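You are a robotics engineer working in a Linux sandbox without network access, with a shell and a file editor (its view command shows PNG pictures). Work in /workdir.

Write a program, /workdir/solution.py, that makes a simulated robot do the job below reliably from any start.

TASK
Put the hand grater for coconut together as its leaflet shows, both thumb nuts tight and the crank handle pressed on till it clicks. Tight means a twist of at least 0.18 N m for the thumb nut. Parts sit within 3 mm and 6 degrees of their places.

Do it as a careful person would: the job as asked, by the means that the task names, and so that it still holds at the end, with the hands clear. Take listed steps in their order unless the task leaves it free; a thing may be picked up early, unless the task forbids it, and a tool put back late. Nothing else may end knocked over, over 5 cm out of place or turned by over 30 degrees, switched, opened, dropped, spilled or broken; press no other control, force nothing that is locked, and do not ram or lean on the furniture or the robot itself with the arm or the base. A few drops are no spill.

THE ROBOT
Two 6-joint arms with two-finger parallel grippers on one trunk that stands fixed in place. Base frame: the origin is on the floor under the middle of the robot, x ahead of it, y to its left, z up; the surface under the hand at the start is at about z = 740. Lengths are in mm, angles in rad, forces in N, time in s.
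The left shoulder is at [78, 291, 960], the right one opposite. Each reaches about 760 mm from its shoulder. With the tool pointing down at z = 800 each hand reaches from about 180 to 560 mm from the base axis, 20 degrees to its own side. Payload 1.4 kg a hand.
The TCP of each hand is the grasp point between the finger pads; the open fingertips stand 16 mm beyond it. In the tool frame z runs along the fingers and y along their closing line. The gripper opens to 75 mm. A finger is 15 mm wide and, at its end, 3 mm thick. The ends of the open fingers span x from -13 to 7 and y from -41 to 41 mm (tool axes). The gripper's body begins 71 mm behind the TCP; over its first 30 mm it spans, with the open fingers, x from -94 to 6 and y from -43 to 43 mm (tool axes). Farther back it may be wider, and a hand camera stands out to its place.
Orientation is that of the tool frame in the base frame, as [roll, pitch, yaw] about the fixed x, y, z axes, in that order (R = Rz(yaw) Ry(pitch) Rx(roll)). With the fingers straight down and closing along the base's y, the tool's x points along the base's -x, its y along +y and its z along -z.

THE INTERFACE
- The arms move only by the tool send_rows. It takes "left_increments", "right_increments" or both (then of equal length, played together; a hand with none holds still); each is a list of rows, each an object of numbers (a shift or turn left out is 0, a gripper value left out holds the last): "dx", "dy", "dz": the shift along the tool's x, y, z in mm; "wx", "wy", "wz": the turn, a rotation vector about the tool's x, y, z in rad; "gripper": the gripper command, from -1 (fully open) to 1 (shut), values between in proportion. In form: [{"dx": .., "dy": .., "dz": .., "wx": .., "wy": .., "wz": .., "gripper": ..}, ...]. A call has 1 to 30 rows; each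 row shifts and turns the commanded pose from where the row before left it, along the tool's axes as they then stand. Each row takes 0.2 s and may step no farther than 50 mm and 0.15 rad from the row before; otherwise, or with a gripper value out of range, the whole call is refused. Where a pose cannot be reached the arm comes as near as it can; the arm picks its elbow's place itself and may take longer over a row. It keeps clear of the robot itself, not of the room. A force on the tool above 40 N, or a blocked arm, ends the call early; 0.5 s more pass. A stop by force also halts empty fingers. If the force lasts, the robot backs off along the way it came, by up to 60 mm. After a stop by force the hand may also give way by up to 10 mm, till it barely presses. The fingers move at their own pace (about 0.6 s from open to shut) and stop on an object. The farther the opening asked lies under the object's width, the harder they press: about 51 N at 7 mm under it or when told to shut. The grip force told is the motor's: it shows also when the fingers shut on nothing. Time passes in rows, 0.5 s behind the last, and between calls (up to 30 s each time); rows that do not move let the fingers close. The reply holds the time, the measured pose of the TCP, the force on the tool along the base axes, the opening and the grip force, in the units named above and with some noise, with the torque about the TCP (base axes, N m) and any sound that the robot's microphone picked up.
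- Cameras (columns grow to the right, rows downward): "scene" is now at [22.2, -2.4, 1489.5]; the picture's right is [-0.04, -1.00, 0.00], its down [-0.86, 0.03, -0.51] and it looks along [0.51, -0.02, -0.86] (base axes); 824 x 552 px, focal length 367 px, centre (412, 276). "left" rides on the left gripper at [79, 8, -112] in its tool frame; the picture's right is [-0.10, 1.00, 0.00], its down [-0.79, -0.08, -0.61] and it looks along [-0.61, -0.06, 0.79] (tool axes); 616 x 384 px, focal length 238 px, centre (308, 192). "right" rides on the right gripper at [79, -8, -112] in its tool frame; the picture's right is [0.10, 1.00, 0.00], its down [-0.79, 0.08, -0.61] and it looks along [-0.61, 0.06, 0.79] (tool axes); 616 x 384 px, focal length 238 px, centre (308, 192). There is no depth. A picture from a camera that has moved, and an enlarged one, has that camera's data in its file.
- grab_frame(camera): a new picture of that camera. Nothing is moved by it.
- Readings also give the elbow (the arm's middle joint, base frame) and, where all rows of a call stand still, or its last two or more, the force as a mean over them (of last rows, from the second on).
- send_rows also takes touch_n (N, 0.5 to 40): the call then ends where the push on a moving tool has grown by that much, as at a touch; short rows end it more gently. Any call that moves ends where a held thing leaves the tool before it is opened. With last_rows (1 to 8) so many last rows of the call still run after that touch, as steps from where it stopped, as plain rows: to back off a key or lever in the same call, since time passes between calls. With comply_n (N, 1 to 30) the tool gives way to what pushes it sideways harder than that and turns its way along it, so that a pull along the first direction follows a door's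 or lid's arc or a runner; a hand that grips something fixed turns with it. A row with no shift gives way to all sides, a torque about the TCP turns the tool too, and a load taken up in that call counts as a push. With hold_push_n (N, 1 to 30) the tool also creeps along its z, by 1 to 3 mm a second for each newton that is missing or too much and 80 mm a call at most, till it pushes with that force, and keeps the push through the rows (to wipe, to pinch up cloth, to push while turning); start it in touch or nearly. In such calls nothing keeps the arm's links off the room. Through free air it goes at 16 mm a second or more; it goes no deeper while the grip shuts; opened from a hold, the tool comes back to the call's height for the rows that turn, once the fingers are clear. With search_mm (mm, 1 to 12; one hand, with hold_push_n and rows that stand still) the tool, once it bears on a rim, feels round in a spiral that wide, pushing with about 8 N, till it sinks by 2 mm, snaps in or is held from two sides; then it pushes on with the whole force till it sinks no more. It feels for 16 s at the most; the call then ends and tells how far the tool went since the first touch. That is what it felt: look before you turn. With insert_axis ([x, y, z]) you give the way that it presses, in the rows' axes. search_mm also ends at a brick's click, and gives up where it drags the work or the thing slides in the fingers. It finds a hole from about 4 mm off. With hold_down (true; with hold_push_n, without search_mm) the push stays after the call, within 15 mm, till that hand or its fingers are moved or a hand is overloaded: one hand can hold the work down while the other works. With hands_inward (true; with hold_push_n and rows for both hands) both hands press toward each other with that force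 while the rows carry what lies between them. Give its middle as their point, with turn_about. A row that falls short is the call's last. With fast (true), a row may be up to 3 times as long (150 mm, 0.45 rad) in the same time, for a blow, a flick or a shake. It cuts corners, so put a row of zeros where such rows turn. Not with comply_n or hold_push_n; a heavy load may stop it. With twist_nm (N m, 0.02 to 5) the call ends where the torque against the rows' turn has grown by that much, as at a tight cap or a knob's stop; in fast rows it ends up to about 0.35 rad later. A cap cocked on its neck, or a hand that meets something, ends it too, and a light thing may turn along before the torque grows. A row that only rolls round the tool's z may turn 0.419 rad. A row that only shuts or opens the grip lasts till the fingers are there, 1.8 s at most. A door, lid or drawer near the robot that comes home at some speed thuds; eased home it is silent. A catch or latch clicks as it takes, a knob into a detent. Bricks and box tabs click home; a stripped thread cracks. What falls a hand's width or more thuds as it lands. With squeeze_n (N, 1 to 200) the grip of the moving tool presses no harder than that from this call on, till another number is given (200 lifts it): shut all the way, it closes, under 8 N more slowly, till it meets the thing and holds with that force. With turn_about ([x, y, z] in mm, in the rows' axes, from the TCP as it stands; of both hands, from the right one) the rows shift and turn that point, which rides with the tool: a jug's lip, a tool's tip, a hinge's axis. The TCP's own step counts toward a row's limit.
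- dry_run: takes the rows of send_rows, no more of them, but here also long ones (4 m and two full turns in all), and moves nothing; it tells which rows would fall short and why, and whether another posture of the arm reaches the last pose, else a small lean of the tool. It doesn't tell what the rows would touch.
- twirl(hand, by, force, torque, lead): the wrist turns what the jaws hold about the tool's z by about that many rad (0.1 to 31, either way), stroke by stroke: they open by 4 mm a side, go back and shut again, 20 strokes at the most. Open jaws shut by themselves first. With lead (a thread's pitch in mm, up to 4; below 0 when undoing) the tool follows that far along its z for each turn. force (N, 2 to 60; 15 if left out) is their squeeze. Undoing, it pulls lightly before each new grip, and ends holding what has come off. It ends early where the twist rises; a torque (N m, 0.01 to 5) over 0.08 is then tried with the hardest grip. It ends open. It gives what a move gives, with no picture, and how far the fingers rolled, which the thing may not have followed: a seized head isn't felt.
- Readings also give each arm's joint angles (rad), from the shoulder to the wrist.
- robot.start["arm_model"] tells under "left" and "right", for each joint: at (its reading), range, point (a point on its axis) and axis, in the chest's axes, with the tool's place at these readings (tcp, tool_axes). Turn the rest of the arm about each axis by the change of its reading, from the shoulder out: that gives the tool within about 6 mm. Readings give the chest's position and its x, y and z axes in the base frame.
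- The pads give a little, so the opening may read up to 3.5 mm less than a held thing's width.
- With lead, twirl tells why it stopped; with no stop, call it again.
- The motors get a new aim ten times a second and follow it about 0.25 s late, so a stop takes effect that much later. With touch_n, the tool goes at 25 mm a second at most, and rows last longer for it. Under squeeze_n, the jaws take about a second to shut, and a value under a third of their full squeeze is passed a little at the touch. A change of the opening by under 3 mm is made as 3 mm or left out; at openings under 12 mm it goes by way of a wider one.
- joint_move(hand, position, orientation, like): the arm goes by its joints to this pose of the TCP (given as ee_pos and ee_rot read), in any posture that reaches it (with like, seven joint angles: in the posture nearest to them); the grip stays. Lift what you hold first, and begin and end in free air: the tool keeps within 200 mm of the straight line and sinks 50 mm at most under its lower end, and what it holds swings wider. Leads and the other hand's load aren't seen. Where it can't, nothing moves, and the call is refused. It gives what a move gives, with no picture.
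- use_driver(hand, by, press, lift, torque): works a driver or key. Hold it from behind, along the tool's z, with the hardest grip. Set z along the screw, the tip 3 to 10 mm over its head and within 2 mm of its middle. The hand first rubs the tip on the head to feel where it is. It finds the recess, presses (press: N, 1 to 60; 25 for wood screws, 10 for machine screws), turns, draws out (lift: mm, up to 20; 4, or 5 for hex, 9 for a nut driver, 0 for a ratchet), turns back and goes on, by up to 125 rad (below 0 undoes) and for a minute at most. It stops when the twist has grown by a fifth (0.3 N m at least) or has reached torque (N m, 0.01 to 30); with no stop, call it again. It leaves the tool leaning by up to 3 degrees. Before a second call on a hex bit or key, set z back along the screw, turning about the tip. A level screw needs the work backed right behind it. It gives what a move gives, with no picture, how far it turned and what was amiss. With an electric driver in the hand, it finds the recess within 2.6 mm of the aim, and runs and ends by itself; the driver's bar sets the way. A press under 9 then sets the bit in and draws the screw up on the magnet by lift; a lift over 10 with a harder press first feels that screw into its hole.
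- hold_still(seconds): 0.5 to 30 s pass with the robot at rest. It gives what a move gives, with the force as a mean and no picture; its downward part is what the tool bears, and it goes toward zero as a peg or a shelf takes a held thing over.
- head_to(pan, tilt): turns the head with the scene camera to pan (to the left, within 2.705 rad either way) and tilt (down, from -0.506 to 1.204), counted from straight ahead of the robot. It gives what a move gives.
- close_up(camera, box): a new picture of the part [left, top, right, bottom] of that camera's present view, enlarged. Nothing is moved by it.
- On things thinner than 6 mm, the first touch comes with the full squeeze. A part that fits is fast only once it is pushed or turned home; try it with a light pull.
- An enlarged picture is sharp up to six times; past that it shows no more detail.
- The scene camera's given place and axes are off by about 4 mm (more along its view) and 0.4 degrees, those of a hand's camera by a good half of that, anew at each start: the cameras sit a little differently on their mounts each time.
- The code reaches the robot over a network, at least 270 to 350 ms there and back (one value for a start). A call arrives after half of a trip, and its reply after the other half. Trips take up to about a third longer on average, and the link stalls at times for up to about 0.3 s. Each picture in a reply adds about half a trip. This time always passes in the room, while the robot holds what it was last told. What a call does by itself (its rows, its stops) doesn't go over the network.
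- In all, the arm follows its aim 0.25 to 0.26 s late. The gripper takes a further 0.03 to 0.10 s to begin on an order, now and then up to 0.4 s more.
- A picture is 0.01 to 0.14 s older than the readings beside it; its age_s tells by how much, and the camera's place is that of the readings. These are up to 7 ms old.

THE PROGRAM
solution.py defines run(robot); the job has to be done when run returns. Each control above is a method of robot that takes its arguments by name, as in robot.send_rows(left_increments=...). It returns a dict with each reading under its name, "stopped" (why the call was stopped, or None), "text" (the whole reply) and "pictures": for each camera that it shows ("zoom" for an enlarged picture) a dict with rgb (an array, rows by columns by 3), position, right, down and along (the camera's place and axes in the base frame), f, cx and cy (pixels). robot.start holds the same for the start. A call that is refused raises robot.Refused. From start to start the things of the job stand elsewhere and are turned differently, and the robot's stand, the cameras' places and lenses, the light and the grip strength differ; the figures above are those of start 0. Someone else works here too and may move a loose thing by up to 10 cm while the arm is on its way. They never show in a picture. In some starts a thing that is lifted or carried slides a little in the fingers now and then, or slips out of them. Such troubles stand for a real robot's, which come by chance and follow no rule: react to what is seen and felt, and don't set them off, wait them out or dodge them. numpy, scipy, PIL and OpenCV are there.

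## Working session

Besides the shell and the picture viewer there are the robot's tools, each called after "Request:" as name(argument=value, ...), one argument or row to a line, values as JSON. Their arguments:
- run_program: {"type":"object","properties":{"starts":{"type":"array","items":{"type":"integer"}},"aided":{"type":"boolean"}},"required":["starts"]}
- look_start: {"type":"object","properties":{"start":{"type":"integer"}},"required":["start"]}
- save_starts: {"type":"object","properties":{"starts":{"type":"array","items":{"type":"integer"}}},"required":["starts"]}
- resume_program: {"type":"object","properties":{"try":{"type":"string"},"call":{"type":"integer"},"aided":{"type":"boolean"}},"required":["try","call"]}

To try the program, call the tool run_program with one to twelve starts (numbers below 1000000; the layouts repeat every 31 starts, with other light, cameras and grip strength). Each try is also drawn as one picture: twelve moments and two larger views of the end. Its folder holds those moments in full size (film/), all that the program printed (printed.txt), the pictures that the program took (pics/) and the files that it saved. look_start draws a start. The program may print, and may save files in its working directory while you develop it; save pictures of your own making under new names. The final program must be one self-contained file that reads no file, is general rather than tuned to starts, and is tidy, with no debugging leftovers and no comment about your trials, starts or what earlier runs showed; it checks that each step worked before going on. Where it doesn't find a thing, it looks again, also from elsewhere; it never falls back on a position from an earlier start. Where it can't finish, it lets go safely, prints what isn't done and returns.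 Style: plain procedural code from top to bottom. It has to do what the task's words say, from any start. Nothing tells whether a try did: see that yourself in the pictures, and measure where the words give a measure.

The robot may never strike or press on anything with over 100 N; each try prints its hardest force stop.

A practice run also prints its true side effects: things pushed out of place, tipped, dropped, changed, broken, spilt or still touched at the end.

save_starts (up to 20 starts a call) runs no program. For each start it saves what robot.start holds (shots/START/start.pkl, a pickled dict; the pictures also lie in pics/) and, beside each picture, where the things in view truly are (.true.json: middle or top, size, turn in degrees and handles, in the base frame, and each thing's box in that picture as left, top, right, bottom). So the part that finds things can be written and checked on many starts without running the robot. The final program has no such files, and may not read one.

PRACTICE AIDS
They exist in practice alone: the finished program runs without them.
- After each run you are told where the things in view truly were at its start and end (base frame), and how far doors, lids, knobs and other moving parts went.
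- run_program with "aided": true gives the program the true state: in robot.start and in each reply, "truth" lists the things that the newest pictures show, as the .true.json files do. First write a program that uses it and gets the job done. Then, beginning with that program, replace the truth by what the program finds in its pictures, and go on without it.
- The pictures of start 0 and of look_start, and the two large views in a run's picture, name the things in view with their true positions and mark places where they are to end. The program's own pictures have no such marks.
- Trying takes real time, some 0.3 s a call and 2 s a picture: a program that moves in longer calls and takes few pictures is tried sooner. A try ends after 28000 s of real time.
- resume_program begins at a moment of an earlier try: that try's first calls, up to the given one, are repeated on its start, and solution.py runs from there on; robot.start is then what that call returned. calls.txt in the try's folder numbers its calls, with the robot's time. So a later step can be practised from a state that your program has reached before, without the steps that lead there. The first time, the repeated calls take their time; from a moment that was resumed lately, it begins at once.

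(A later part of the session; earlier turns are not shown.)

```bash
cd /workdir && cat src/m0_head.py src/m1_geometry.py src/m2_parts.py src/m3_arms.py
```

```text
"""Puts the hand grater for coconut together in the order of its leaflet.

The hand cameras find the parts and measure them against models of their edges. Each measure also
corrects a model of how the soft arms' true poses differ from their readings. Lengths are in mm.
"""
from functools import lru_cache
from itertools import product
from types import SimpleNamespace as Bag

import cv2
import numpy as np
from numpy.linalg import inv, norm
from scipy.spatial.transform import Rotation

TABLE = 740.
HANDS = ('left', 'right')
PAINTS = ('red', 'brass', 'black', 'steel', 'wood')
UP = np.array([0., 0., 1.])
DEG = np.pi / 180

# What is known while the program runs; run() fills it.
now = Bag()


class Trouble(Exception):
    """A move did not go as meant."""


# ---------------------------------------------------------------- geometry

def rot(w):
    return cv2.Rodrigues(np.asarray(w, float))[0]


def rotvec(R):
    return Rotation.from_matrix(R).as_rotvec()


def unit(v):
    return v / np.maximum(np.linalg.norm(v, axis=-1, keepdims=True), 1e-12)


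def pose(p=(0, 0, 0), w=(0, 0, 0)):
    """A 4x4 pose from a shift and a rotation vector."""
    T = np.eye(4)
    T[:3, :3], T[:3, 3] = rot(w), p
    return T


def twist(x):
    return pose(x[:3], x[3:])


def untwist(T):
    return np.r_[T[:3, 3], rotvec(T[:3, :3])]


def apply(T, P):
    """Points P under a pose, or under a stack of poses."""
    P = np.asarray(P, float)
    if P.ndim == 1:
        return T[..., :3, :3] @ P + T[..., :3, 3]
    return P @ np.swapaxes(T[..., :3, :3], -1, -2) + T[..., None, :3, 3]


def shifted(T, d):
    """A pose, or a stack of poses, shifted along the outer axes."""
    T = T.copy()
    T[..., :3, 3] += d
    return T


def axes(x, y, z, p):
    T = np.eye(4)
    T[:3] = np.c_[x, y, z, p]
    return T


def gap(A, B):
    """Distance and angle between two poses."""
    d = untwist(inv(A) @ B)
    return norm(d[:3]), norm(d[3:])


def loft(rings, paint='steel', bevel=0., crease=.6):
    """A convex solid through rings of corners: its face planes, and its edges with their two faces."""
    rings = np.asarray(rings, float)
    corners, after = rings.reshape(-1, 3), np.roll(rings, -1, 1)
    middle = corners.mean(0)
    sides = unit(np.cross(after[1:] - rings[:-1], rings[1:] - after[:-1]))
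    sides *= np.sign(np.sum(sides * (rings[:-1] + after[1:] - 2 * middle), -1))[..., None]
    caps = [unit(np.cross(ring, np.roll(ring, -1, 0)).sum(0)) for ring in (rings[0], rings[-1])]
    caps = [n * np.sign(n @ (ring.mean(0) - middle)) for n, ring in zip(caps, (rings[0], rings[-1]))]
    faces = np.concatenate([np.tile(caps[0], rings[:1, :, :1].shape), sides, np.tile(caps[1], rings[:1, :, :1].shape)])
    a, b, n1, n2 = [np.concatenate(pair).reshape(-1, 3) for pair in (
        (rings, rings[:-1]), (after, rings[1:]), (faces[:-1], np.roll(sides, 1, 1)), (faces[1:], sides))]
    normals = np.concatenate([sides.reshape(-1, 3), caps])
    return Bag(a=a, b=b, n1=n1, n2=n2, sharp=np.sum(n1 * n2, 1) < np.cos(crease), normals=normals,
               offsets=(corners @ normals.T).max(0), corners=corners, middle=middle,
               radius=norm(corners - middle, axis=1).max(), paint=paint, bevel=bevel)


def prism(outline, low, high, axis=2, **look):
    return loft([np.insert(np.asarray(outline, float), axis, h, axis=1) for h in (low, high)], **look)


def box(x0, x1, y0, y1, z0, z1, **look):
    return prism([(x0, y0), (x1, y0), (x1, y1), (x0, y1)], z0, z1, **look)


def lathe(profile, at=(0, 0), axis=2, sides=24, **look):
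    """A round solid from (height, radius) pairs."""
    t = np.arange(sides) * 2 * np.pi / sides
    return loft([np.insert(np.c_[np.cos(t), np.sin(t)] * r + at, axis, h, axis=1) for h, r in profile], **look)


def clearance(solids, P, far=40.):
    """About how far each point lies outside the solids (below 0 inside), up to far."""
    d = np.full(len(P), far)
    for s in solids:
        near = np.flatnonzero(np.sum((P - s.middle) ** 2, 1) < (s.radius + far) ** 2)
        if len(near):
            d[near] = np.minimum(d[near], (P[near] @ s.normals.T - s.offsets).max(1))
    return d


def hidden(solids, P, eye, margin):
    """Which of the sight lines from P to eye pass through a solid that is grown by margin."""
    hit = np.zeros(len(P), bool)
    rays = unit(P - eye)
    for s in solids:
        to = s.middle - eye
        near = np.flatnonzero(~hit & (to @ to - (rays @ to) ** 2 < (s.radius + 2 * abs(margin)) ** 2))
        if len(near):
            a, b = P[near] @ s.normals.T - s.offsets - margin, s.normals @ eye - s.offsets - margin
            t = a / np.where(np.abs(a - b) < 1e-9, 1e-9, a - b)
            enter = np.where(a > 0, np.where(b <= 0, t, 9), 0).max(1)
            hit[near] = enter < np.where((a <= 0) & (b > 0), t, 1).min(1)
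    return hit


def shape(solids, step=1.5):
    """A body made of solids: points along its true edges, without the seams between the solids."""
    columns = []
    for s in solids:
        length = norm(s.b - s.a, axis=1)
        count = np.maximum(1, np.round(length / step)).astype(int)
        e = np.repeat(np.arange(len(count)), count)
        along = (np.concatenate([np.arange(k) for k in count]) + .5) / count[e]
        columns.append((s.a[e] + along[:, None] * (s.b - s.a)[e], unit(s.b - s.a)[e], s.n1[e], s.n2[e], s.sharp[e],
                        (length / count)[e], np.full(len(e), s.bevel), np.full(len(e), PAINTS.index(s.paint))))
    p, t, n1, n2, sharp, length, bevel, paint = [np.concatenate(c) for c in zip(*columns)]
    hollow, left, right = [clearance(solids, p + .2 * unit(d), 1.) < 0 for d in (n1 + n2, n1 - n2, n2 - n1)]
    k = np.where(hollow, (left != right) & sharp, ~left & ~right)
    corners = np.concatenate([s.corners for s in solids])
    dots = np.concatenate([corners, p[k]])
    return Bag(solids=solids, corners=corners, dots=dots[np.unique(np.round(dots / 6), axis=0, return_index=True)[1]],
               p=p[k], t=t[k], n1=n1[k], n2=n2[k], sharp=sharp[k], length=length[k], bevel=(bevel * ~hollow)[k],
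               hollow=hollow[k], paint=paint[k])


# ---------------------------------------------------------------- the parts

def frame_solids():
    """x runs along the roller."""
    solids = [box(-100, 100, -80, 80, 0, 18, paint='red', bevel=3.)]
    for s in (1, -1):
        solids.append(box(s * 52, s * 68, -68, 68, 18, 82, paint='red', bevel=.7))
        for t in (1, -1):
            pillar = [(t * 14.5, 82), (t * 68, 82), (t * 68, 128), (t * 17.5, 128), (t * 14.5, 125)]
            solids.append(prism(pillar, s * 52, s * 68, axis=0, paint='red', bevel=.7))
        solids.append(lathe([(128, 3), (143, 3), (144, 2)], at=(s * 60, s * 55), sides=12))
        solids.append(box(-30, 30, s * 67.5, s * 73, 18, 22.3, paint='red', bevel=.8))
    return solids


def pan_solids():
    def rounded(x, y, r):
        t = np.linspace(0, np.pi / 2, 5)
        return np.concatenate([np.c_[np.cos(t + k * np.pi / 2), np.sin(t + k * np.pi / 2)] * r + (a * (x - r), b * (y - r))
                               for k, (a, b) in enumerate([(1, 1), (-1, 1), (-1, -1), (1, -1)])])
    outer, inner = rounded(48, 65, 9.5), rounded(45.4, 62.4, 6.9)
    return [prism(rounded(45.8, 62.8, 7.3), 0, 2.6)] + [prism([outer[k - 1], outer[k], inner[k], inner[k - 1]], 1.6, 36, bevel=.15)
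                                     for k in range(len(outer))]


def block_solids():
    look = dict(paint='brass', bevel=.3)
    solids = [box(-8.7, 8.7, -6.5, 6.5, 0, 12, **look)]
    for t in (1, -1):
        solids.append(prism([(t * 6.5, 0), (t * 14, 0), (t * 14, 44), (t * 9.5, 44), (t * 6.5, 40)], -8.7, 8.7, axis=0, **look))
        solids += [box(s * 8.7, s * 11.5, t * 10, t * 20, 0, 44, **look) for s in (1, -1)]
    return solids


def roller_solids():
    """x runs from the drum's middle to the long end."""
    return [lathe([(a, r), (b, r)], axis=0, sides=sides, bevel=.4) for a, b, r, sides in (
        (-44.5, 44.5, 23, 36), (-47, -44.5, 11, 24), (44.5, 47, 11, 24), (-76, -47, 6, 20), (47, 106, 6, 20))]


def hopper_solids():
    solids = [box(-70, 70, -68, -25.5, 0, 2.5, bevel=.2), box(-70, 70, 25.5, 68, 0, 2.5, bevel=.2)]
    for s in (1, -1):
        solids += [box(s * 30.5, s * 70, -25.5, 25.5, 0, 2.5, bevel=.2), box(-33, 33, s * 25.5, s * 28, 2.5, 50, bevel=.3),
                   box(s * 30.5, s * 33, -25.5, 25.5, 2.5, 50, bevel=.3), lathe([(2.4, 4), (2.7, 4)], at=(s * 60, s * 55), sides=12)]
    return solids


def nut_solids():
    return [lathe([(0, 7.8), (14, 7.8)], paint='black', bevel=.5), lathe([(14, 13.4), (27.6, 13.4)], paint='black', bevel=.7)]


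def crank_solids():
    """x runs from the bore's mouth outward; the arm hangs along -z."""
    return [lathe([(0, 13.1), (25, 13.1)], axis=0, paint='black', bevel=.7),
            box(18.4, 25, -6.8, 6.8, -65, -11.3, paint='black', bevel=.7),
            lathe([(25, 7), (29, 10.2), (65, 10.2), (69, 7)], at=(0, -55), axis=0, paint='wood', crease=1.2)]


def pusher_solids():
    knob = [(64.5, 10.5), (65.1, 12.8), (66.8, 14.4), (69, 15), (78, 15), (80.2, 14.4), (81.9, 12.8), (82.5, 10.5)]
    return [box(-27.5, 27.5, -24, 24, 0, 46, paint='wood', bevel=1.5), box(-34, 34, -29, 29, 46, 52, paint='wood', bevel=.5),
            lathe([(52, 10.5), (64.5, 10.5)], paint='wood', sides=16), lathe(knob, paint='wood')]


SHAPES = {kind: shape(solids()) for kind, solids in dict(
    frame=frame_solids, pan=pan_solids, block=block_solids, roller=roller_solids, hopper=hopper_solids,
    nut=nut_solids, crank=crank_solids, pusher=pusher_solids).items()}
NAMES = ('frame', 'pan', 'block 1', 'block 2', 'roller', 'hopper', 'nut 1', 'nut 2', 'crank', 'pusher')


def kind_of(name):
    return name.split()[0]


# ---------------------------------------------------------------- the arms

ARM_BASE = {'left': pose((60, 300, 960)), 'right': pose((60, -300, 960))}
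UPPER_ARM, FOREARM, WRIST, CROOK = 264., 252.3, 73.8, .2402
TCP = np.array([44., 0., 166.6])
JOINT_LOW = np.array([-2.58, -1.536, CROOK, -1.536, -1.536, -2.059])
JOINT_HIGH = np.array([2.58, 2.059, 3.054, 1.536, 1.536, 2.059])
STIFFNESS = np.array([80., 80., 80., 10., 10., 10.]) * 1000


def chain(q):
    """The tool's pose over the arm's base."""
    return (pose(w=(0, 0, q[0])) @ pose((20, 0, 0), (0, q[1], 0)) @ pose((0, 0, UPPER_ARM), (0, q[2] - CROOK, 0))
            @ pose((0, 0, FOREARM), (0, q[3] + CROOK, 0)) @ pose((0, 0, WRIST), (q[4], 0, 0))
            @ pose(w=(0, 0, q[5])) @ pose(TCP))


def joints(T):
    """The joint angles for a tool pose, or a stack of them, over the arm's base. Out of reach, the elbow overstretches."""
    W, x, z = apply(T, -TCP), T[..., :3, 0], T[..., :3, 2]
    turn = np.arctan2(W[..., 1], W[..., 0])
    c, s = np.cos(turn), np.sin(turn)
    lean = np.arctan2(z[..., 0] * c + z[..., 1] * s, z[..., 2]) % (2 * np.pi)
    r, h = np.hypot(W[..., 0], W[..., 1]) - 20 - WRIST * np.sin(lean), W[..., 2] - WRIST * np.cos(lean)
    k = (r * r + h * h - UPPER_ARM ** 2 - FOREARM ** 2) / (2 * UPPER_ARM * FOREARM)
    bend = np.arccos(np.clip(k, -1, 1))
    shoulder = np.arctan2(r, h) - np.arctan2(FOREARM * np.sin(bend), UPPER_ARM + FOREARM * np.cos(bend))
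    ex = np.stack([np.cos(lean) * c, np.cos(lean) * s, -np.sin(lean)], -1)
    return np.stack([turn, shoulder, bend + CROOK - np.sqrt(2 * np.maximum(k - 1, 0)), lean - shoulder - bend - CROOK,
                     np.arcsin(np.clip(z[..., 0] * s - z[..., 1] * c, -1, 1)),
                     np.arctan2(np.sum(x * np.cross(z, ex), -1), np.sum(x * ex, -1))], -1)


def wind_up(T, push):
    """How far the joints give when the tool, at a pose or a stack of poses over the arm's base, pushes with a force."""
    slopes = np.stack([joints(T @ twist(d)) - joints(T) for d in np.eye(6) * 1e-6], -2) / 1e-6
    force = np.einsum('...ji,...j->...i', T[..., :3, :3], push)
    return np.einsum('...ij,...j->...i', np.linalg.pinv(slopes)[..., :3], force) / STIFFNESS


def finger_solids(opening):
    solids = [box(-97, 12, -46, 46, -90, -61)]
    for s in (1, -1):
        rings = [[(x, s * (opening / 2 + y), z) for x, y in ((6, 0), (6, thick), (back, thick), (back, 0))]
                 for z, back, thick in ((16, -8, 3), (0, -19, 5), (-15, -33, 9), (-33, -50, 17), (-53, -94, 24), (-63, -94, 24))]
        solids += [loft(pair) for pair in zip(rings, rings[1:])]
    return solids


@lru_cache(None)
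def gripper_shape(opening):
    """The fingers, the motor, and the camera on its rod."""
    return shape(finger_solids(opening) + [box(-98, -8, -34, 34, -215, -90), box(-8, 66, -17, 17, -134, -106),
                                           box(66, 109, -29, 29, -139, -96)], step=6.)


# ---------------------------------------------------------------- what is known, as one Kalman filter
#
# For each hand: steady errors of its joints, passing errors of its joints, a shift of its base and a shift
# of its camera. For each part: a shift from its noted pose, which is told on the table, the frame or a hand.

SLOT = {name: slice(a, a + n) for name, a, n in
        [(hand, 24 * i, 24) for i, hand in enumerate(HANDS)] + [(name, 48 + 6 * i, 6) for i, name in enumerate(NAMES)]}
PASSING = np.array([.25, .3, .3, .4, .45, .6]) * DEG


def read_pose(reply, hand):
    return pose(reply[hand + '_ee_pos'], Rotation.from_euler('xyz', reply[hand + '_ee_rot']).as_rotvec())


def camera_pose(picture):
    u, _, v = np.linalg.svd(np.c_[picture['right'], picture['down'], picture['along']])
    return axes(*(u @ v).T, picture['position'])


def begin(robot):
    start = robot.start
    now.robot, now.reply, now.heard = robot, start, ''
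    now.parts, now.unsure, now.lost, now.tows = {}, {}, set(), 0
    now.grip, now.picked_at, now.way_back, now.failed = {}, {}, {}, []
    now.ground = np.full(CELLS, TABLE)
    now.x = np.zeros(SLOT[NAMES[-1]].stop)
    now.P = np.zeros((len(now.x), len(now.x)))
    now.read = {hand: read_pose(start, hand) for hand in HANDS}
    now.mount = {hand: inv(now.read[hand]) @ camera_pose(start['pictures'][hand]) for hand in HANDS}
    now.lens = {hand: Bag(f=p['f'], centre=np.array([p['cx'], p['cy']])) for hand, p in start['pictures'].items()}
    now.seen_at = {hand: read_joints(hand) for hand in HANDS}
    now.order, now.sag = dict(now.seen_at), {hand: Bag(by=np.zeros(6), at=np.zeros(6)) for hand in HANDS}
    for hand in HANDS:
        now.P[SLOT[hand], SLOT[hand]] = np.diag(np.r_[[2.5 * DEG] * 6, PASSING, [25] * 3, [DEG] * 3, [2] * 3, [.3 * DEG] * 3] ** 2)
        H = slope(lambda: tool(hand), [hand])
        absorb(H, np.diag([1 / 12 ** 2] * 3 + [0] * 3), np.zeros(6))


def read_joints(hand):
    return joints(inv(ARM_BASE[hand]) @ now.read[hand])


def arm_errors(hand):
    k = now.x[SLOT[hand]]
    return ARM_BASE[hand] @ twist(k[12:18]), k[:6] + k[6:12]


def tool(hand):
    """Where the tool truly is."""
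    base, errors = arm_errors(hand)
    return base @ chain(read_joints(hand) + errors)


def mount(hand):
    return now.mount[hand] @ twist(now.x[SLOT[hand]][18:])


def camera(hand):
    return tool(hand) @ mount(hand)


def least_bend(hand, turn):
    """An arm near its full stretch is unsteady. The shift of its base counts toward the stretch."""
    x, y = now.x[SLOT[hand]][12:14]
    return CROOK + 2 * np.arccos((505 - np.maximum(x * np.cos(turn) + y * np.sin(turn), -6)) / (UPPER_ARM + FOREARM))


def joint_room(hand, T, push=None):
    """How far the joints stay from their limits (rad) at a true tool pose, or at each of a stack of them."""
    base, errors = arm_errors(hand)
    true = joints(inv(base) @ T) + (0 if push is None else wind_up(inv(base) @ T, push))
    room = np.minimum(true - errors - JOINT_LOW, JOINT_HIGH - true + errors)
    room[..., 2] = np.minimum(room[..., 2], (true[..., 2] - least_bend(hand, true[..., 0])) / 2 + .04)
    return room.min(-1)


def where(name):
    """The pose of a part, a tool or the table."""
    if name == 'table':
        return np.eye(4)
    return tool(name) if name in HANDS else where(now.parts[name].on) @ relative(name)


def relative(name):
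    return now.parts[name].pose @ twist(now.x[SLOT[name]])


def spread(mm, rad):
    """The doubt in a pose, as a covariance, from its spread along and about the axes."""
    return np.diag(np.r_[np.broadcast_to(mm, 3), np.broadcast_to(rad, 3)] ** 2)


def seen_from(T, doubt):
    """A doubt in the axes of the pose T."""
    back = inv(T)
    change = np.kron(np.eye(2), back[:3, :3])
    change[:3, 3:] = np.cross(back[:3, 3], back[:3, :3].T).T
    return change @ doubt @ change.T


def flat_spread(T, mm, rad):
    """The doubt in the pose T of a thing that may have slid and turned on a level face."""
    return seen_from(shifted(T, -T[:3, 3]), spread((mm, mm, .15), (.002, .002, rad)))


def grip_spread(T, mm, rad):
    """The doubt in the pose T, in a tool's axes, of a thing that may have slid and turned between the pads."""
    return seen_from(T, spread((mm, .1 + mm / 8, mm), (rad / 4, rad, rad / 4)))


def note(name, on, T, doubt):
    """Note a part anew at the pose T on its carrier, with that much doubt in its own axes."""
    now.parts[name] = Bag(on=on, pose=T, shape=SHAPES[kind_of(name)])
    k = SLOT[name]
    now.x[k] = now.P[k] = now.P[:, k] = 0
    now.P[k, k] = doubt


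def doubt_more(name, doubt):
    now.P[SLOT[name], SLOT[name]] += doubt


def slope(pose_now, names):
    """How a pose changes, in its own axes, with the filter's numbers for these hands and parts."""
    H, back = np.zeros((6, len(now.x))), inv(pose_now())
    for name in set(names) & set(SLOT):
        for i in range(SLOT[name].start, SLOT[name].stop):
            now.x[i] += 1e-6
            D = back @ pose_now() / 1e-6
            now.x[i] -= 1e-6
            H[:, i] = D[0, 3], D[1, 3], D[2, 3], D[2, 1], D[0, 2], D[1, 0]
    return H


def absorb(H, weight, pull):
    """Take in a measure of a pose, given by its information matrix and vector."""
    gain = now.P @ H.T @ inv(np.eye(6) + weight @ H @ now.P @ H.T)
    now.x += gain @ pull
    now.P -= gain @ weight @ H @ now.P
    now.P = (now.P + now.P.T) / 2


def fade(hand):
    """The passing errors of the joints change as the arm moves."""
    q = read_joints(hand)
    moved = norm(q - now.seen_at[hand])
    keep = np.exp(-moved / 1.2 - .1 * min(1, moved / .03))
    k = slice(SLOT[hand].start + 6, SLOT[hand].start + 12)
    now.x[k] *= keep
    now.P[k] *= keep
    now.P[:, k] *= keep
    now.P[k, k] += np.diag(PASSING ** 2) * (1 - keep ** 2)
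    now.seen_at[hand] = q
```

```bash
cd /workdir && cat src/m4_vision.py src/m5_motion.py
```

```text
# ---------------------------------------------------------------- measuring a part in a picture

FINEST = dict(nut=1.7, pusher=1.4)  # pixels a mm at which knurled and rounded edges still look plain


def project(view, P):
    return P[..., :2] / np.maximum(P[..., 2:], 1) * view.f + view.centre


def paint_maps(rgb):
    """For each paint, the pixels that may show it."""
    r, g, b = np.moveaxis(np.log(cv2.GaussianBlur(rgb.astype(np.float32), (0, 0), .9) + 6), 2, 0)
    rosy, warm, light = r + b - 2 * g, r - b, (r + g + b) / 3
    plain = np.abs(rosy) < .26
    red, brass = (rosy > .22) & (r - g > .35), (rosy < -.24) & (warm > .75)
    black = np.where(light < 3.6, ~red & ~brass, (warm < .42) & plain & (light < 4.45))
    return np.array([red, brass, black, (warm < .42) & plain & (light > 3.7), (warm > .26) & plain & (light > 3.3)])


def as_view(hand, picture):
    """A picture made ready for measuring: log brightness, log colour, and the gripper that hides part of it."""
    fade(hand)
    g = np.log(cv2.GaussianBlur(picture['rgb'].astype(np.float32), (0, 0), .7) + 18)
    return Bag(hand=hand, rgb=picture['rgb'], f=picture['f'], centre=np.array([picture['cx'], picture['cy']]) - .5,
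               image=np.dstack([g.mean(2), 1.6 * (g[..., 0] - g[..., 1]), 1.2 * (g[..., 2] - g[..., 1])]), edges=None,
               paints=paint_maps(picture['rgb']), joints=read_joints(hand),
               gripper=(finger_solids(now.reply[hand + '_gripper_width']), inv(mount(hand)), 1.5))


def shrunk(view, scale):
    if scale >= 1:
        return view
    rgb = cv2.resize(view.rgb, None, fx=scale, fy=scale, interpolation=cv2.INTER_AREA)
    return as_view(view.hand, dict(rgb=rgb, f=view.f * scale, cx=(view.centre[0] + .5) * scale, cy=(view.centre[1] + .5) * scale))


def pixels(maps, layer, u):
    u = np.round(u).astype(int)
    return maps[layer, u[..., 1].clip(0, maps.shape[1] - 1), u[..., 0].clip(0, maps.shape[2] - 1)]


def edge_maps(view):
    """For eight directions, how clear an edge runs across that direction at each pixel."""
    if view.edges is None:
        gx, gy = [cv2.Sobel(view.image, cv2.CV_32F, a, 1 - a) / 4 for a in (1, 0)]
        xx, xy, yy = np.sum(gx * gx, 2), np.sum(gx * gy, 2), np.sum(gy * gy, 2)
        g = [np.sqrt(np.maximum(xx * c * c + 2 * xy * c * s + yy * s * s, 0))
             for c, s in np.float32([(np.cos(a), np.sin(a)) for a in np.arange(8) * np.pi / 8])]
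        g = [np.maximum(g[k] - 1.5 * g[k - 4], 0) for k in range(8)]
        view.edges = np.array([cv2.GaussianBlur(cv2.dilate(e / (e + .1), np.ones((2, 2))), (0, 0), 1.1) for e in g])
    return view.edges


def edge_points(view, body, T, covers, spacing=4.):
    """The edges of a body at T (camera axes) that show: points in its axes, pixels and outward normals."""
    eye = inv(T)[:3, 3]
    f1, f2 = np.sum((eye - body.p) * body.n1, 1) > 0, np.sum((eye - body.p) * body.n2, 1) > 0
    i = np.flatnonzero((f1 != f2) | (body.sharp & f1))
    sight = unit(eye - body.p[i])
    corner, out = unit(body.n1[i] + body.n2[i]), unit(np.cross(body.t[i], sight))
    out *= np.where(np.sum(out * corner, 1) < 0, -1, 1)[:, None]
    rim = (f1 != f2)[i] & ~body.hollow[i]
    P = body.p[i] + body.bevel[i, None] * (
        np.where(rim[:, None], out, corner) - corner / np.maximum(np.sum(corner * body.n1[i], 1), .3)[:, None])
    C = apply(T, P)
    u = project(view, C)
    run = (project(view, C + .1 * body.t[i] @ T[:3, :3].T) - u) * 10
    good = ((C[:, 2] > 20) & (u > 3).all(1) & (u < np.array(view.rgb.shape[1::-1]) - 4).all(1)
            & (np.abs(np.sum(sight * body.t[i], 1)) < .97))
    length = norm(run, axis=1) * body.length[i] * good
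    k = np.flatnonzero(np.diff(np.floor(np.cumsum(length) / max(spacing, length.sum() / 900)), prepend=0) > 0)
    k = k[~hidden(body.solids, body.p[i[k]], eye, -.15)]
    for solids, S, margin in covers:
        k = k[~hidden(solids, apply(inv(S), C[k]), inv(S)[:3, 3], margin)]
    n = unit(run[k, ::-1] * (1, -1))
    n *= np.where(np.sum(n * (project(view, C[k] + .1 * out[k] @ T[:3, :3].T) - u[k]), 1) < 0, -1, 1)[:, None]
    g = np.c_[n, -np.sum(n * C[k, :2], 1) / C[k, 2]] * (view.f / C[k, 2:]) @ T[:3, :3]
    return Bag(P=P[k], u=u[k], n=n, rim=rim[k], paint=body.paint[i[k]], slope=np.c_[g, np.cross(P[k], g)])


def edges_near(view, points, reach):
    """Offsets and strengths of the clearest edges along each point's normal."""
    steps = np.arange(-reach - 2, reach + 3)[None, :, None] * points.n[:, None] + points.u[:, None]
    along = points.n[:, None, ::-1] * (1, -1)
    line = sum(cv2.remap(view.image, np.float32(steps + k * along), None, cv2.INTER_LINEAR, borderMode=cv2.BORDER_REPLICATE)
               for k in range(-2, 3)) / 5
    g = norm(line[:, 2:] - line[:, :-2], axis=2)
    # An edge's strength is a ratio of brightness, but its place is where the plain brightness is steepest.
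    steep = g * np.exp((line[:, 2:, 0] + line[:, :-2, 0]) / 2)
    a, b, c = steep[:, :-2], steep[:, 1:-1], steep[:, 2:]
    peak = np.where((b > a) & (b >= c), g[:, 1:-1], 0)
    offset = np.arange(-reach, reach + 1) + np.clip(.5 * (a - c) / np.minimum(a - 2 * b + c, -1e-6), -.5, .5)
    best = np.argsort(-peak, 1)[:, :4]
    peak = np.take_along_axis(peak, best, 1)
    return np.take_along_axis(offset, best, 1), peak ** 2 / (peak ** 2 + .06 ** 2)


def edge_score(view, u, n):
    """How well sets of pixels u lie on edges that have the normals n."""
    return pixels(edge_maps(view), np.round(np.arctan2(n[:, 1], n[:, 0]) * 8 / np.pi).astype(int) % 8, u).mean(-1)


def refine(view, body, T, expected, doubt, covers):
    """Draw the body from T onto the picture's edges. It is expected at a pose with that covariance."""
    for reach, blur in ((7, 2.4), (4, 1.2), (3, .8)):
        points = edge_points(view, body, T, covers)
        if len(points.u) < 12:
            return None
        offset, strength = edges_near(view, points, reach)
        J, prior, d = points.slope, untwist(inv(T) @ expected), np.zeros(6)
        for width in blur * np.linspace(1.6, 1, 5):
            w = strength * np.exp(-.5 * ((offset - (J @ d)[:, None]) / width) ** 2)
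            w /= w.sum(1, keepdims=True) + .15
            weight, pull = .3 / width ** 2 * (J.T * w.sum(1)) @ J, .3 / width ** 2 * J.T @ (w * offset).sum(1)
            d = prior + doubt @ np.linalg.solve(np.eye(6) + weight @ doubt, pull - weight @ prior)
        T = T @ twist(d)
    # Neighbouring points share the model's faults, so many of them tell no more than a few.
    trust = min(1, 70 / len(w)) / (1 + (.25 * view.f / np.median(apply(T, points.P)[:, 2])) ** 2)
    weight, pull = trust * weight, trust * (pull - weight @ d + weight @ untwist(inv(expected) @ T))
    strained = np.linalg.solve(np.eye(6) + weight @ doubt, pull)
    quality, surprise = w.sum(1).mean(), np.sqrt(strained @ doubt @ strained)
    painted = pixels(view.paints, points.paint, points.u - (2 + view.f / 250) * points.n).mean()
    return Bag(T=T, view=view, points=points, weight=weight, pull=pull, count=len(w), quality=quality, surprise=surprise,
               painted=painted, good=quality > .58 and painted > .25 and surprise < 5.5)


def match(view, body, expected, doubt, covers):
    """Find a body near its expected pose: a coarse search over the ways in which it is most in doubt, then refine."""
    points = edge_points(view, body, expected, covers)
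    if len(points.u) < 12:
        return None
    root = np.linalg.cholesky(doubt)
    _, pace, ways = np.linalg.svd(points.slope @ root / np.sqrt(len(points.u)), full_matrices=False)
    starts = [np.zeros(6)]
    if pace[0] > 1:
        step = 1.3
        while np.prod(2 * np.floor(3 * pace / step) + 1) > 9000:
            step *= 1.1
        z = np.stack(np.meshgrid(*[np.arange(-k, k + 1) * step / s for s, k in zip(pace, np.floor(3 * pace / step))]), -1)
        z = z.reshape(-1, 6)
        z = z[norm(z, axis=1) < 3.6]
        shifts = z @ ways @ root.T
        few = slice(None, None, 1 + len(points.u) // 160)
        moved = np.einsum('kij,nj->kni', Rotation.from_rotvec(shifts[:, 3:]).as_matrix(), points.P[few]) + shifts[:, None, :3]
        score = edge_score(view, project(view, apply(expected, moved)), points.n[few]) * (1 - .01 * np.sum(z * z, 1))
        starts = []
        while len(starts) < 3 and score.max() > 0:
            best = score.argmax()
            starts.append(shifts[best])
            score[(norm((z - z[best]) * pace, axis=1) < 2.5 * step) | (score < .75 * score[best])] = 0
    fits = [refine(view, body, expected @ twist(d), expected, doubt, covers) for d in starts]
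    return max(filter(None, fits), key=lambda fit: fit.quality - .004 * fit.surprise ** 2, default=None)


def covers_in(view, name=None):
    """What may hide a part: the gripper and the other parts."""
    back = inv(camera(view.hand))
    return [view.gripper] + [(part.shape.solids, back @ where(n), .3) for n, part in now.parts.items() if n != name]


def measure(view, name, leeway=()):
    """Measure a part in a view and, if it is found there, take the measure in.

    Where it does not fit well, it may have shifted: each of the doubts in leeway is then tried in turn.
    """
    hand, part = view.hand, now.parts[name]

    def in_camera():
        return inv(camera(hand)) @ where(name)

    expected = in_camera()
    corners = apply(expected, part.shape.corners)
    u = project(view, corners)
    if corners[:, 2].max() < 30 or (u.max(0) < 0).any() or (u.min(0) > view.rgb.shape[1::-1]).any():
        return None
    view = shrunk(view, FINEST.get(kind_of(name), np.inf) * norm(expected[:3, 3]) / view.f)
    H, covers = slope(in_camera, [hand, name, part.on]), covers_in(view, name)
    if np.sqrt(np.diag(H @ now.P @ H.T)[:3].sum()) > .4 * np.ptp(part.shape.corners, axis=0).max():
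        return None
    slack = spread(.25, .35 / np.ptp(part.shape.corners, axis=0).max())
    fit, added = None, 0
    for more in (0, *leeway):
        if fit and fit.good and fit.quality > .68:
            break
        new = match(view, part.shape, expected, H @ now.P @ H.T + slack + more, covers)
        if new and (not fit or (new.good, new.quality) > (fit.good, fit.quality + .04)):
            fit, added = new, more
    if fit and fit.good:
        doubt_more(name, added)
        loosen = inv(np.eye(6) + fit.weight @ slack)
        absorb(H, loosen @ fit.weight, loosen @ fit.pull)
    return fit
# ---------------------------------------------------------------- keeping clear

CELL, CORNER, CELLS = 10., np.array([0., -900.]), (100, 180)
CELL_MIDDLES = np.dstack([*(CORNER[:, None, None] + CELL * (np.indices(CELLS) + .5)), np.full(CELLS, TABLE)])
PLATFORM = box(-200, 165, -455, 455, 798, 863)


def cell_of(P):
    index = np.clip((P[..., :2] - CORNER) // CELL, 0, np.array(CELLS) - 1).astype(int)
    return index[..., 0], index[..., 1]


def other(hand):
    return HANDS[1 - HANDS.index(hand)]


def held_by(hand):
    return next((name for name, part in now.parts.items() if part.on == hand), None)


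def obstacles(skip=()):
    """The parts that stand about, as shapes with their poses."""
    return [(part.shape, where(name)) for name, part in now.parts.items() if name not in skip and part.on not in HANDS]


def off_platform(P):
    return (P @ PLATFORM.normals.T - PLATFORM.offsets).max(-1)


def room_over_clutter(P):
    """How far points stay over the table, the other things on it and the robot's own platform."""
    return min((P[:, 2] - now.ground[cell_of(P)]).min(), off_platform(P).min())


def room_for(body, T, things, far=25.):
    """How much room, up to far, a body at T has to the things and to what lies below."""
    P = apply(T, body.dots)
    room, low, high = min(far, room_over_clutter(P)), P.min(0) - far, P.max(0) + far
    for thing, S in things:
        Q = apply(S, thing.dots)
        Q = Q[((Q > low) & (Q < high)).all(1)]
        if len(Q) and room > 0:
            room = min(room, clearance(body.solids, apply(inv(T), Q), room).min(),
                       clearance(thing.solids, apply(inv(S), P), room).min())
    return room


def hand_room(T, opening, things):
    return room_for(gripper_shape(round(opening / 2) * 2), T, things)


# ---------------------------------------------------------------- moving
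#
# The program keeps the joint angles that each arm was last ordered to. The joints are springs, so an order
# beyond a touch gives a known push. They also stick, so a fine move ends with a small shake that dies away.

SHAKE = np.outer([0, 1.35, -1.15, .95, -.75, .55, -.35, .15, 0], [.6, 1, -1, 1, 1, 1]) * DEG


def call(name, **args):
    try:
        reply = getattr(now.robot, name)(**args)
    except now.robot.Refused as why:
        raise Trouble(f'{name} was refused: {why}')
    if 'left_ee_pos' in reply:
        now.reply, now.read = reply, {hand: read_pose(reply, hand) for hand in HANDS}
        now.heard += str(reply.get('heard', ''))
    return reply


def opening_of(hand):
    return now.reply[hand + '_gripper_width']


def grip_value(opening):
    return float(np.clip(1 - opening / 37.6, -1, 1))


def as_row(T):
    return dict(zip(('dx', 'dy', 'dz', 'wx', 'wy', 'wz'), map(float, untwist(T))))


def order_for(hand, T, push=None):
    """The order that brings the tool truly to T, where it pushes with that force."""
    base, errors = arm_errors(hand)
    T = inv(base) @ T
    return joints(T) - errors - now.sag[hand].by + (0 if push is None else wind_up(T, push))


def paced(orders, step=40., turn=.13):
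    """Evenly paced orders along a line of them, without its first."""
    poses = [chain(q) for q in orders]
    cost = np.cumsum([0] + [max(d / step, a / turn) + 1e-9 for d, a in map(gap, poses, poses[1:])])
    marks = np.linspace(0, cost[-1], int(cost[-1]) + 2)[1:]
    return list(np.transpose([np.interp(marks, cost, column) for column in np.transpose(orders)]))


def straight(hand, order, step):
    """Orders that take the tool from the last order to a new one on a straight line."""
    A, B = chain(now.order[hand]), chain(order)
    way = untwist(inv(A) @ B)
    return paced([now.order[hand]] + [joints(A @ twist(way * s)) for s in (.25, .5, .75)] + [order], step)


def play(hand, orders, opening=None, ends_by=None, grip_row=0, **options):
    """Send a row for each order, or more for a long step. Tells whether that was ended by the kind of stop that is expected."""
    orders = [now.order[hand]] + [np.clip(q, JOINT_LOW + .008, JOINT_HIGH - .008) for q in orders]
    orders = [q for pair in zip(orders, orders[1:]) for q in paced(pair, 48., .145)]
    for first in range(0, len(orders), 30):
        line = [now.order[hand]] + orders[first:first + 30]
        rows = [as_row(inv(chain(a)) @ chain(b)) for a, b in zip(line, line[1:])]
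        if opening is not None and 0 <= grip_row - first < 30:
            rows[grip_row - first]['gripper'] = grip_value(opening)
        reply = call('send_rows', **{hand + '_increments': rows}, **options)
        now.order[hand] = line[-1]
        if reply['stopped'] or 'out of reach' in reply['text']:
            now.order[hand] = read_joints(hand)
            if ends_by and ends_by in (reply['stopped'] or ''):
                return True
            raise Trouble(f"the {hand} arm stopped: {reply['stopped'] or 'out of reach'}")
    return False


def slide(hand, T, push=None, step=25.):
    play(hand, straight(hand, order_for(hand, T, push), step))


def ease(hand, T, push=None, step=25., shake=1.):
    """Go straight to a true pose and shake the joints' friction out there."""
    order = order_for(hand, T, push)
    play(hand, straight(hand, order, step)[:-1] + list(order + SHAKE * shake))


def ease_in_air(hand, T, step=25.):
    """As ease, where nothing is touched: what the joints then lack of their order is their sag."""
    ease(hand, T, step=step)
    sag, order = now.sag[hand], now.order[hand]
    sag.by = sag.by + (read_joints(hand) - order - sag.by) * min(1, .5 + 1.5 * norm(order - sag.at))
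    sag.at = order


def set_grip(hand, opening, **options):
    call('send_rows', **{hand + '_increments': [{'gripper': grip_value(opening)}]}, **options)
    if opening == 0 or abs(opening_of(hand) - opening) > 3:
        call('hold_still', seconds=.5)


def within_reach(hand, T):
    """True joint angles that come near a pose and stay off their limits."""
    base, errors = arm_errors(hand)
    true = joints(inv(base) @ T)
    true[2] = max(true[2], least_bend(hand, true[0]))
    return np.clip(true, JOINT_LOW + np.maximum(errors, 0) + .03, JOINT_HIGH + np.minimum(errors, 0) - .03)


def route(hand, goal, opening):
    """Legs of true poses from here to the goal that keep clear of everything: direct, or over the top."""
    base, things, load, start = arm_errors(hand)[0], obstacles(), held_by(hand), tool(hand)

    def room(T):
        free = hand_room(T, opening, things)
        return min(free, room_for(now.parts[load].shape, T @ relative(load), things)) if load else free

    ends = [(T[:3, 3], room(T)) for T in (start, goal)]
    first, last = joints(inv(base) @ start), joints(inv(base) @ goal)
    top = max(start[2, 3], goal[2, 3])
    ways = [(None, 0)] + [(top + h, back) for h in (0, 30, 60, 100, 150, 200) for back in (0, 70, 150)]
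    for widening, (height, inward) in product((.15, .04), ways):
        stops = [first, last]
        if height is not None:
            for T in (start, goal):
                toward = unit((base[:3, 3] - T[:3, 3]) * (1, 1, 0))
                stops.insert(-1, within_reach(hand, shifted(T, UP * (height - T[2, 3]) + toward * inward)))
        legs = [[base @ chain(q) for q in np.linspace(a, b, int(np.abs(b - a).max() / .04) + 2)]
                for a, b in zip(stops, stops[1:]) if np.abs(b - a).max() > 1e-3]
        if all(room(T) >= min(20, *[free - 2 + widening * norm(T[:3, 3] - p) for p, free in ends]) for leg in legs for T in leg):
            return legs
    raise Trouble(f'no free way for the {hand} hand')


def travel(hand, goal, opening=None):
    """Take the hand to a true pose along a free way, and open it meanwhile if told."""
    orders = [now.order[hand]]
    for leg in route(hand, goal, max(opening or 0, opening_of(hand))):
        orders += paced([orders[-1]] + [order_for(hand, T) for T in leg[1:]])
        orders.append(orders[-1])
    now.way_back.pop(hand, None)
    play(hand, orders[1:] or orders, opening, grip_row=(len(orders) - 1) // 2 * (opening == 0))


def approach(hand, T, opening=None):
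    """Travel to a pose from which the hand goes on in a straight line, and to which it comes back after a trouble."""
    travel(hand, T, opening)
    now.way_back[hand] = T


def hover(hand, T, opening=None):
    """Take the hand to a place well over a pose, if there is one; from there it sees whether anything has moved."""
    high = arm_errors(hand)[0] @ chain(within_reach(hand, shifted(T, UP * 70)))
    if high[2, 3] > T[2, 3] + 25 and hand_room(high, opening or opening_of(hand), obstacles()) > 20:
        travel(hand, high, opening)
        return True
    return False


# ---------------------------------------------------------------- looking

def photo(hand, P=None):
    """A view from a hand camera, enlarged round the points P if they leave room for that."""
    if P is not None:
        wide = now.lens[hand]
        size = wide.centre * 2
        u = project(wide, apply(inv(camera(hand)), P))
        low, high = np.clip(u.min(0) - 18, 0, size), np.clip(u.max(0) + 18, 0, size * (1, .78))
        half = size / 2 * max(.33, ((high - low) / size).max())
        if half[0] < .4 * size[0]:
            middle = np.clip((low + high) / 2, half, size - half)
            box_px = [int(v) for v in np.r_[middle - half, middle + half]]
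            return as_view(hand, call('close_up', camera=hand, box=box_px)['pictures']['zoom'])
    return as_view(hand, call('grab_frame', camera=hand)['pictures'][hand])


def leeway(name):
    """How a part may have shifted unnoticed."""
    on = now.parts[name].on
    if on == 'table':
        return [flat_spread(where(name), 4, .06)]
    return [grip_spread(relative(name), 1.5, .04), grip_spread(relative(name), 5, .15)] if on in HANDS else [spread(2.5, .03)]


def fitted(name):
    return bool(now.fits.get(name) and now.fits[name].good)


def was_seen(name):
    """Whether the last look found a part. The hopper, once it is over the frame, hides it and stands for it."""
    return fitted(name) or name == 'frame' and fitted('hopper') and now.parts['hopper'].on != 'table'


def look(hand, *names, at=None):
    """Measure the named parts, and the others in view with them. Tells whether all named ones were found."""
    if at is None and names:
        at = np.concatenate([apply(where(n), now.parts[n].shape.corners) for n in names])
    view = photo(hand, at)
    order = sorted(now.parts, key=lambda n: (n != 'frame', -np.ptp(now.parts[n].shape.corners, axis=0).prod()))
    if held_by(hand):
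        doubt_more(held_by(hand), grip_spread(relative(held_by(hand)), .15, .004))
    now.fits = {n: measure(view, n, leeway(n) if n in names else ()) for n in order if now.parts[n].on != other(hand)}
    now.view = view
    return all(map(was_seen, names))


def must_see(hand, *names, at=None):
    if not look(hand, *names, at=at):
        now.lost |= {n for n in names if not was_seen(n)}
        raise Trouble(f"the {hand} camera does not find the {' and '.join(now.lost)}")
```

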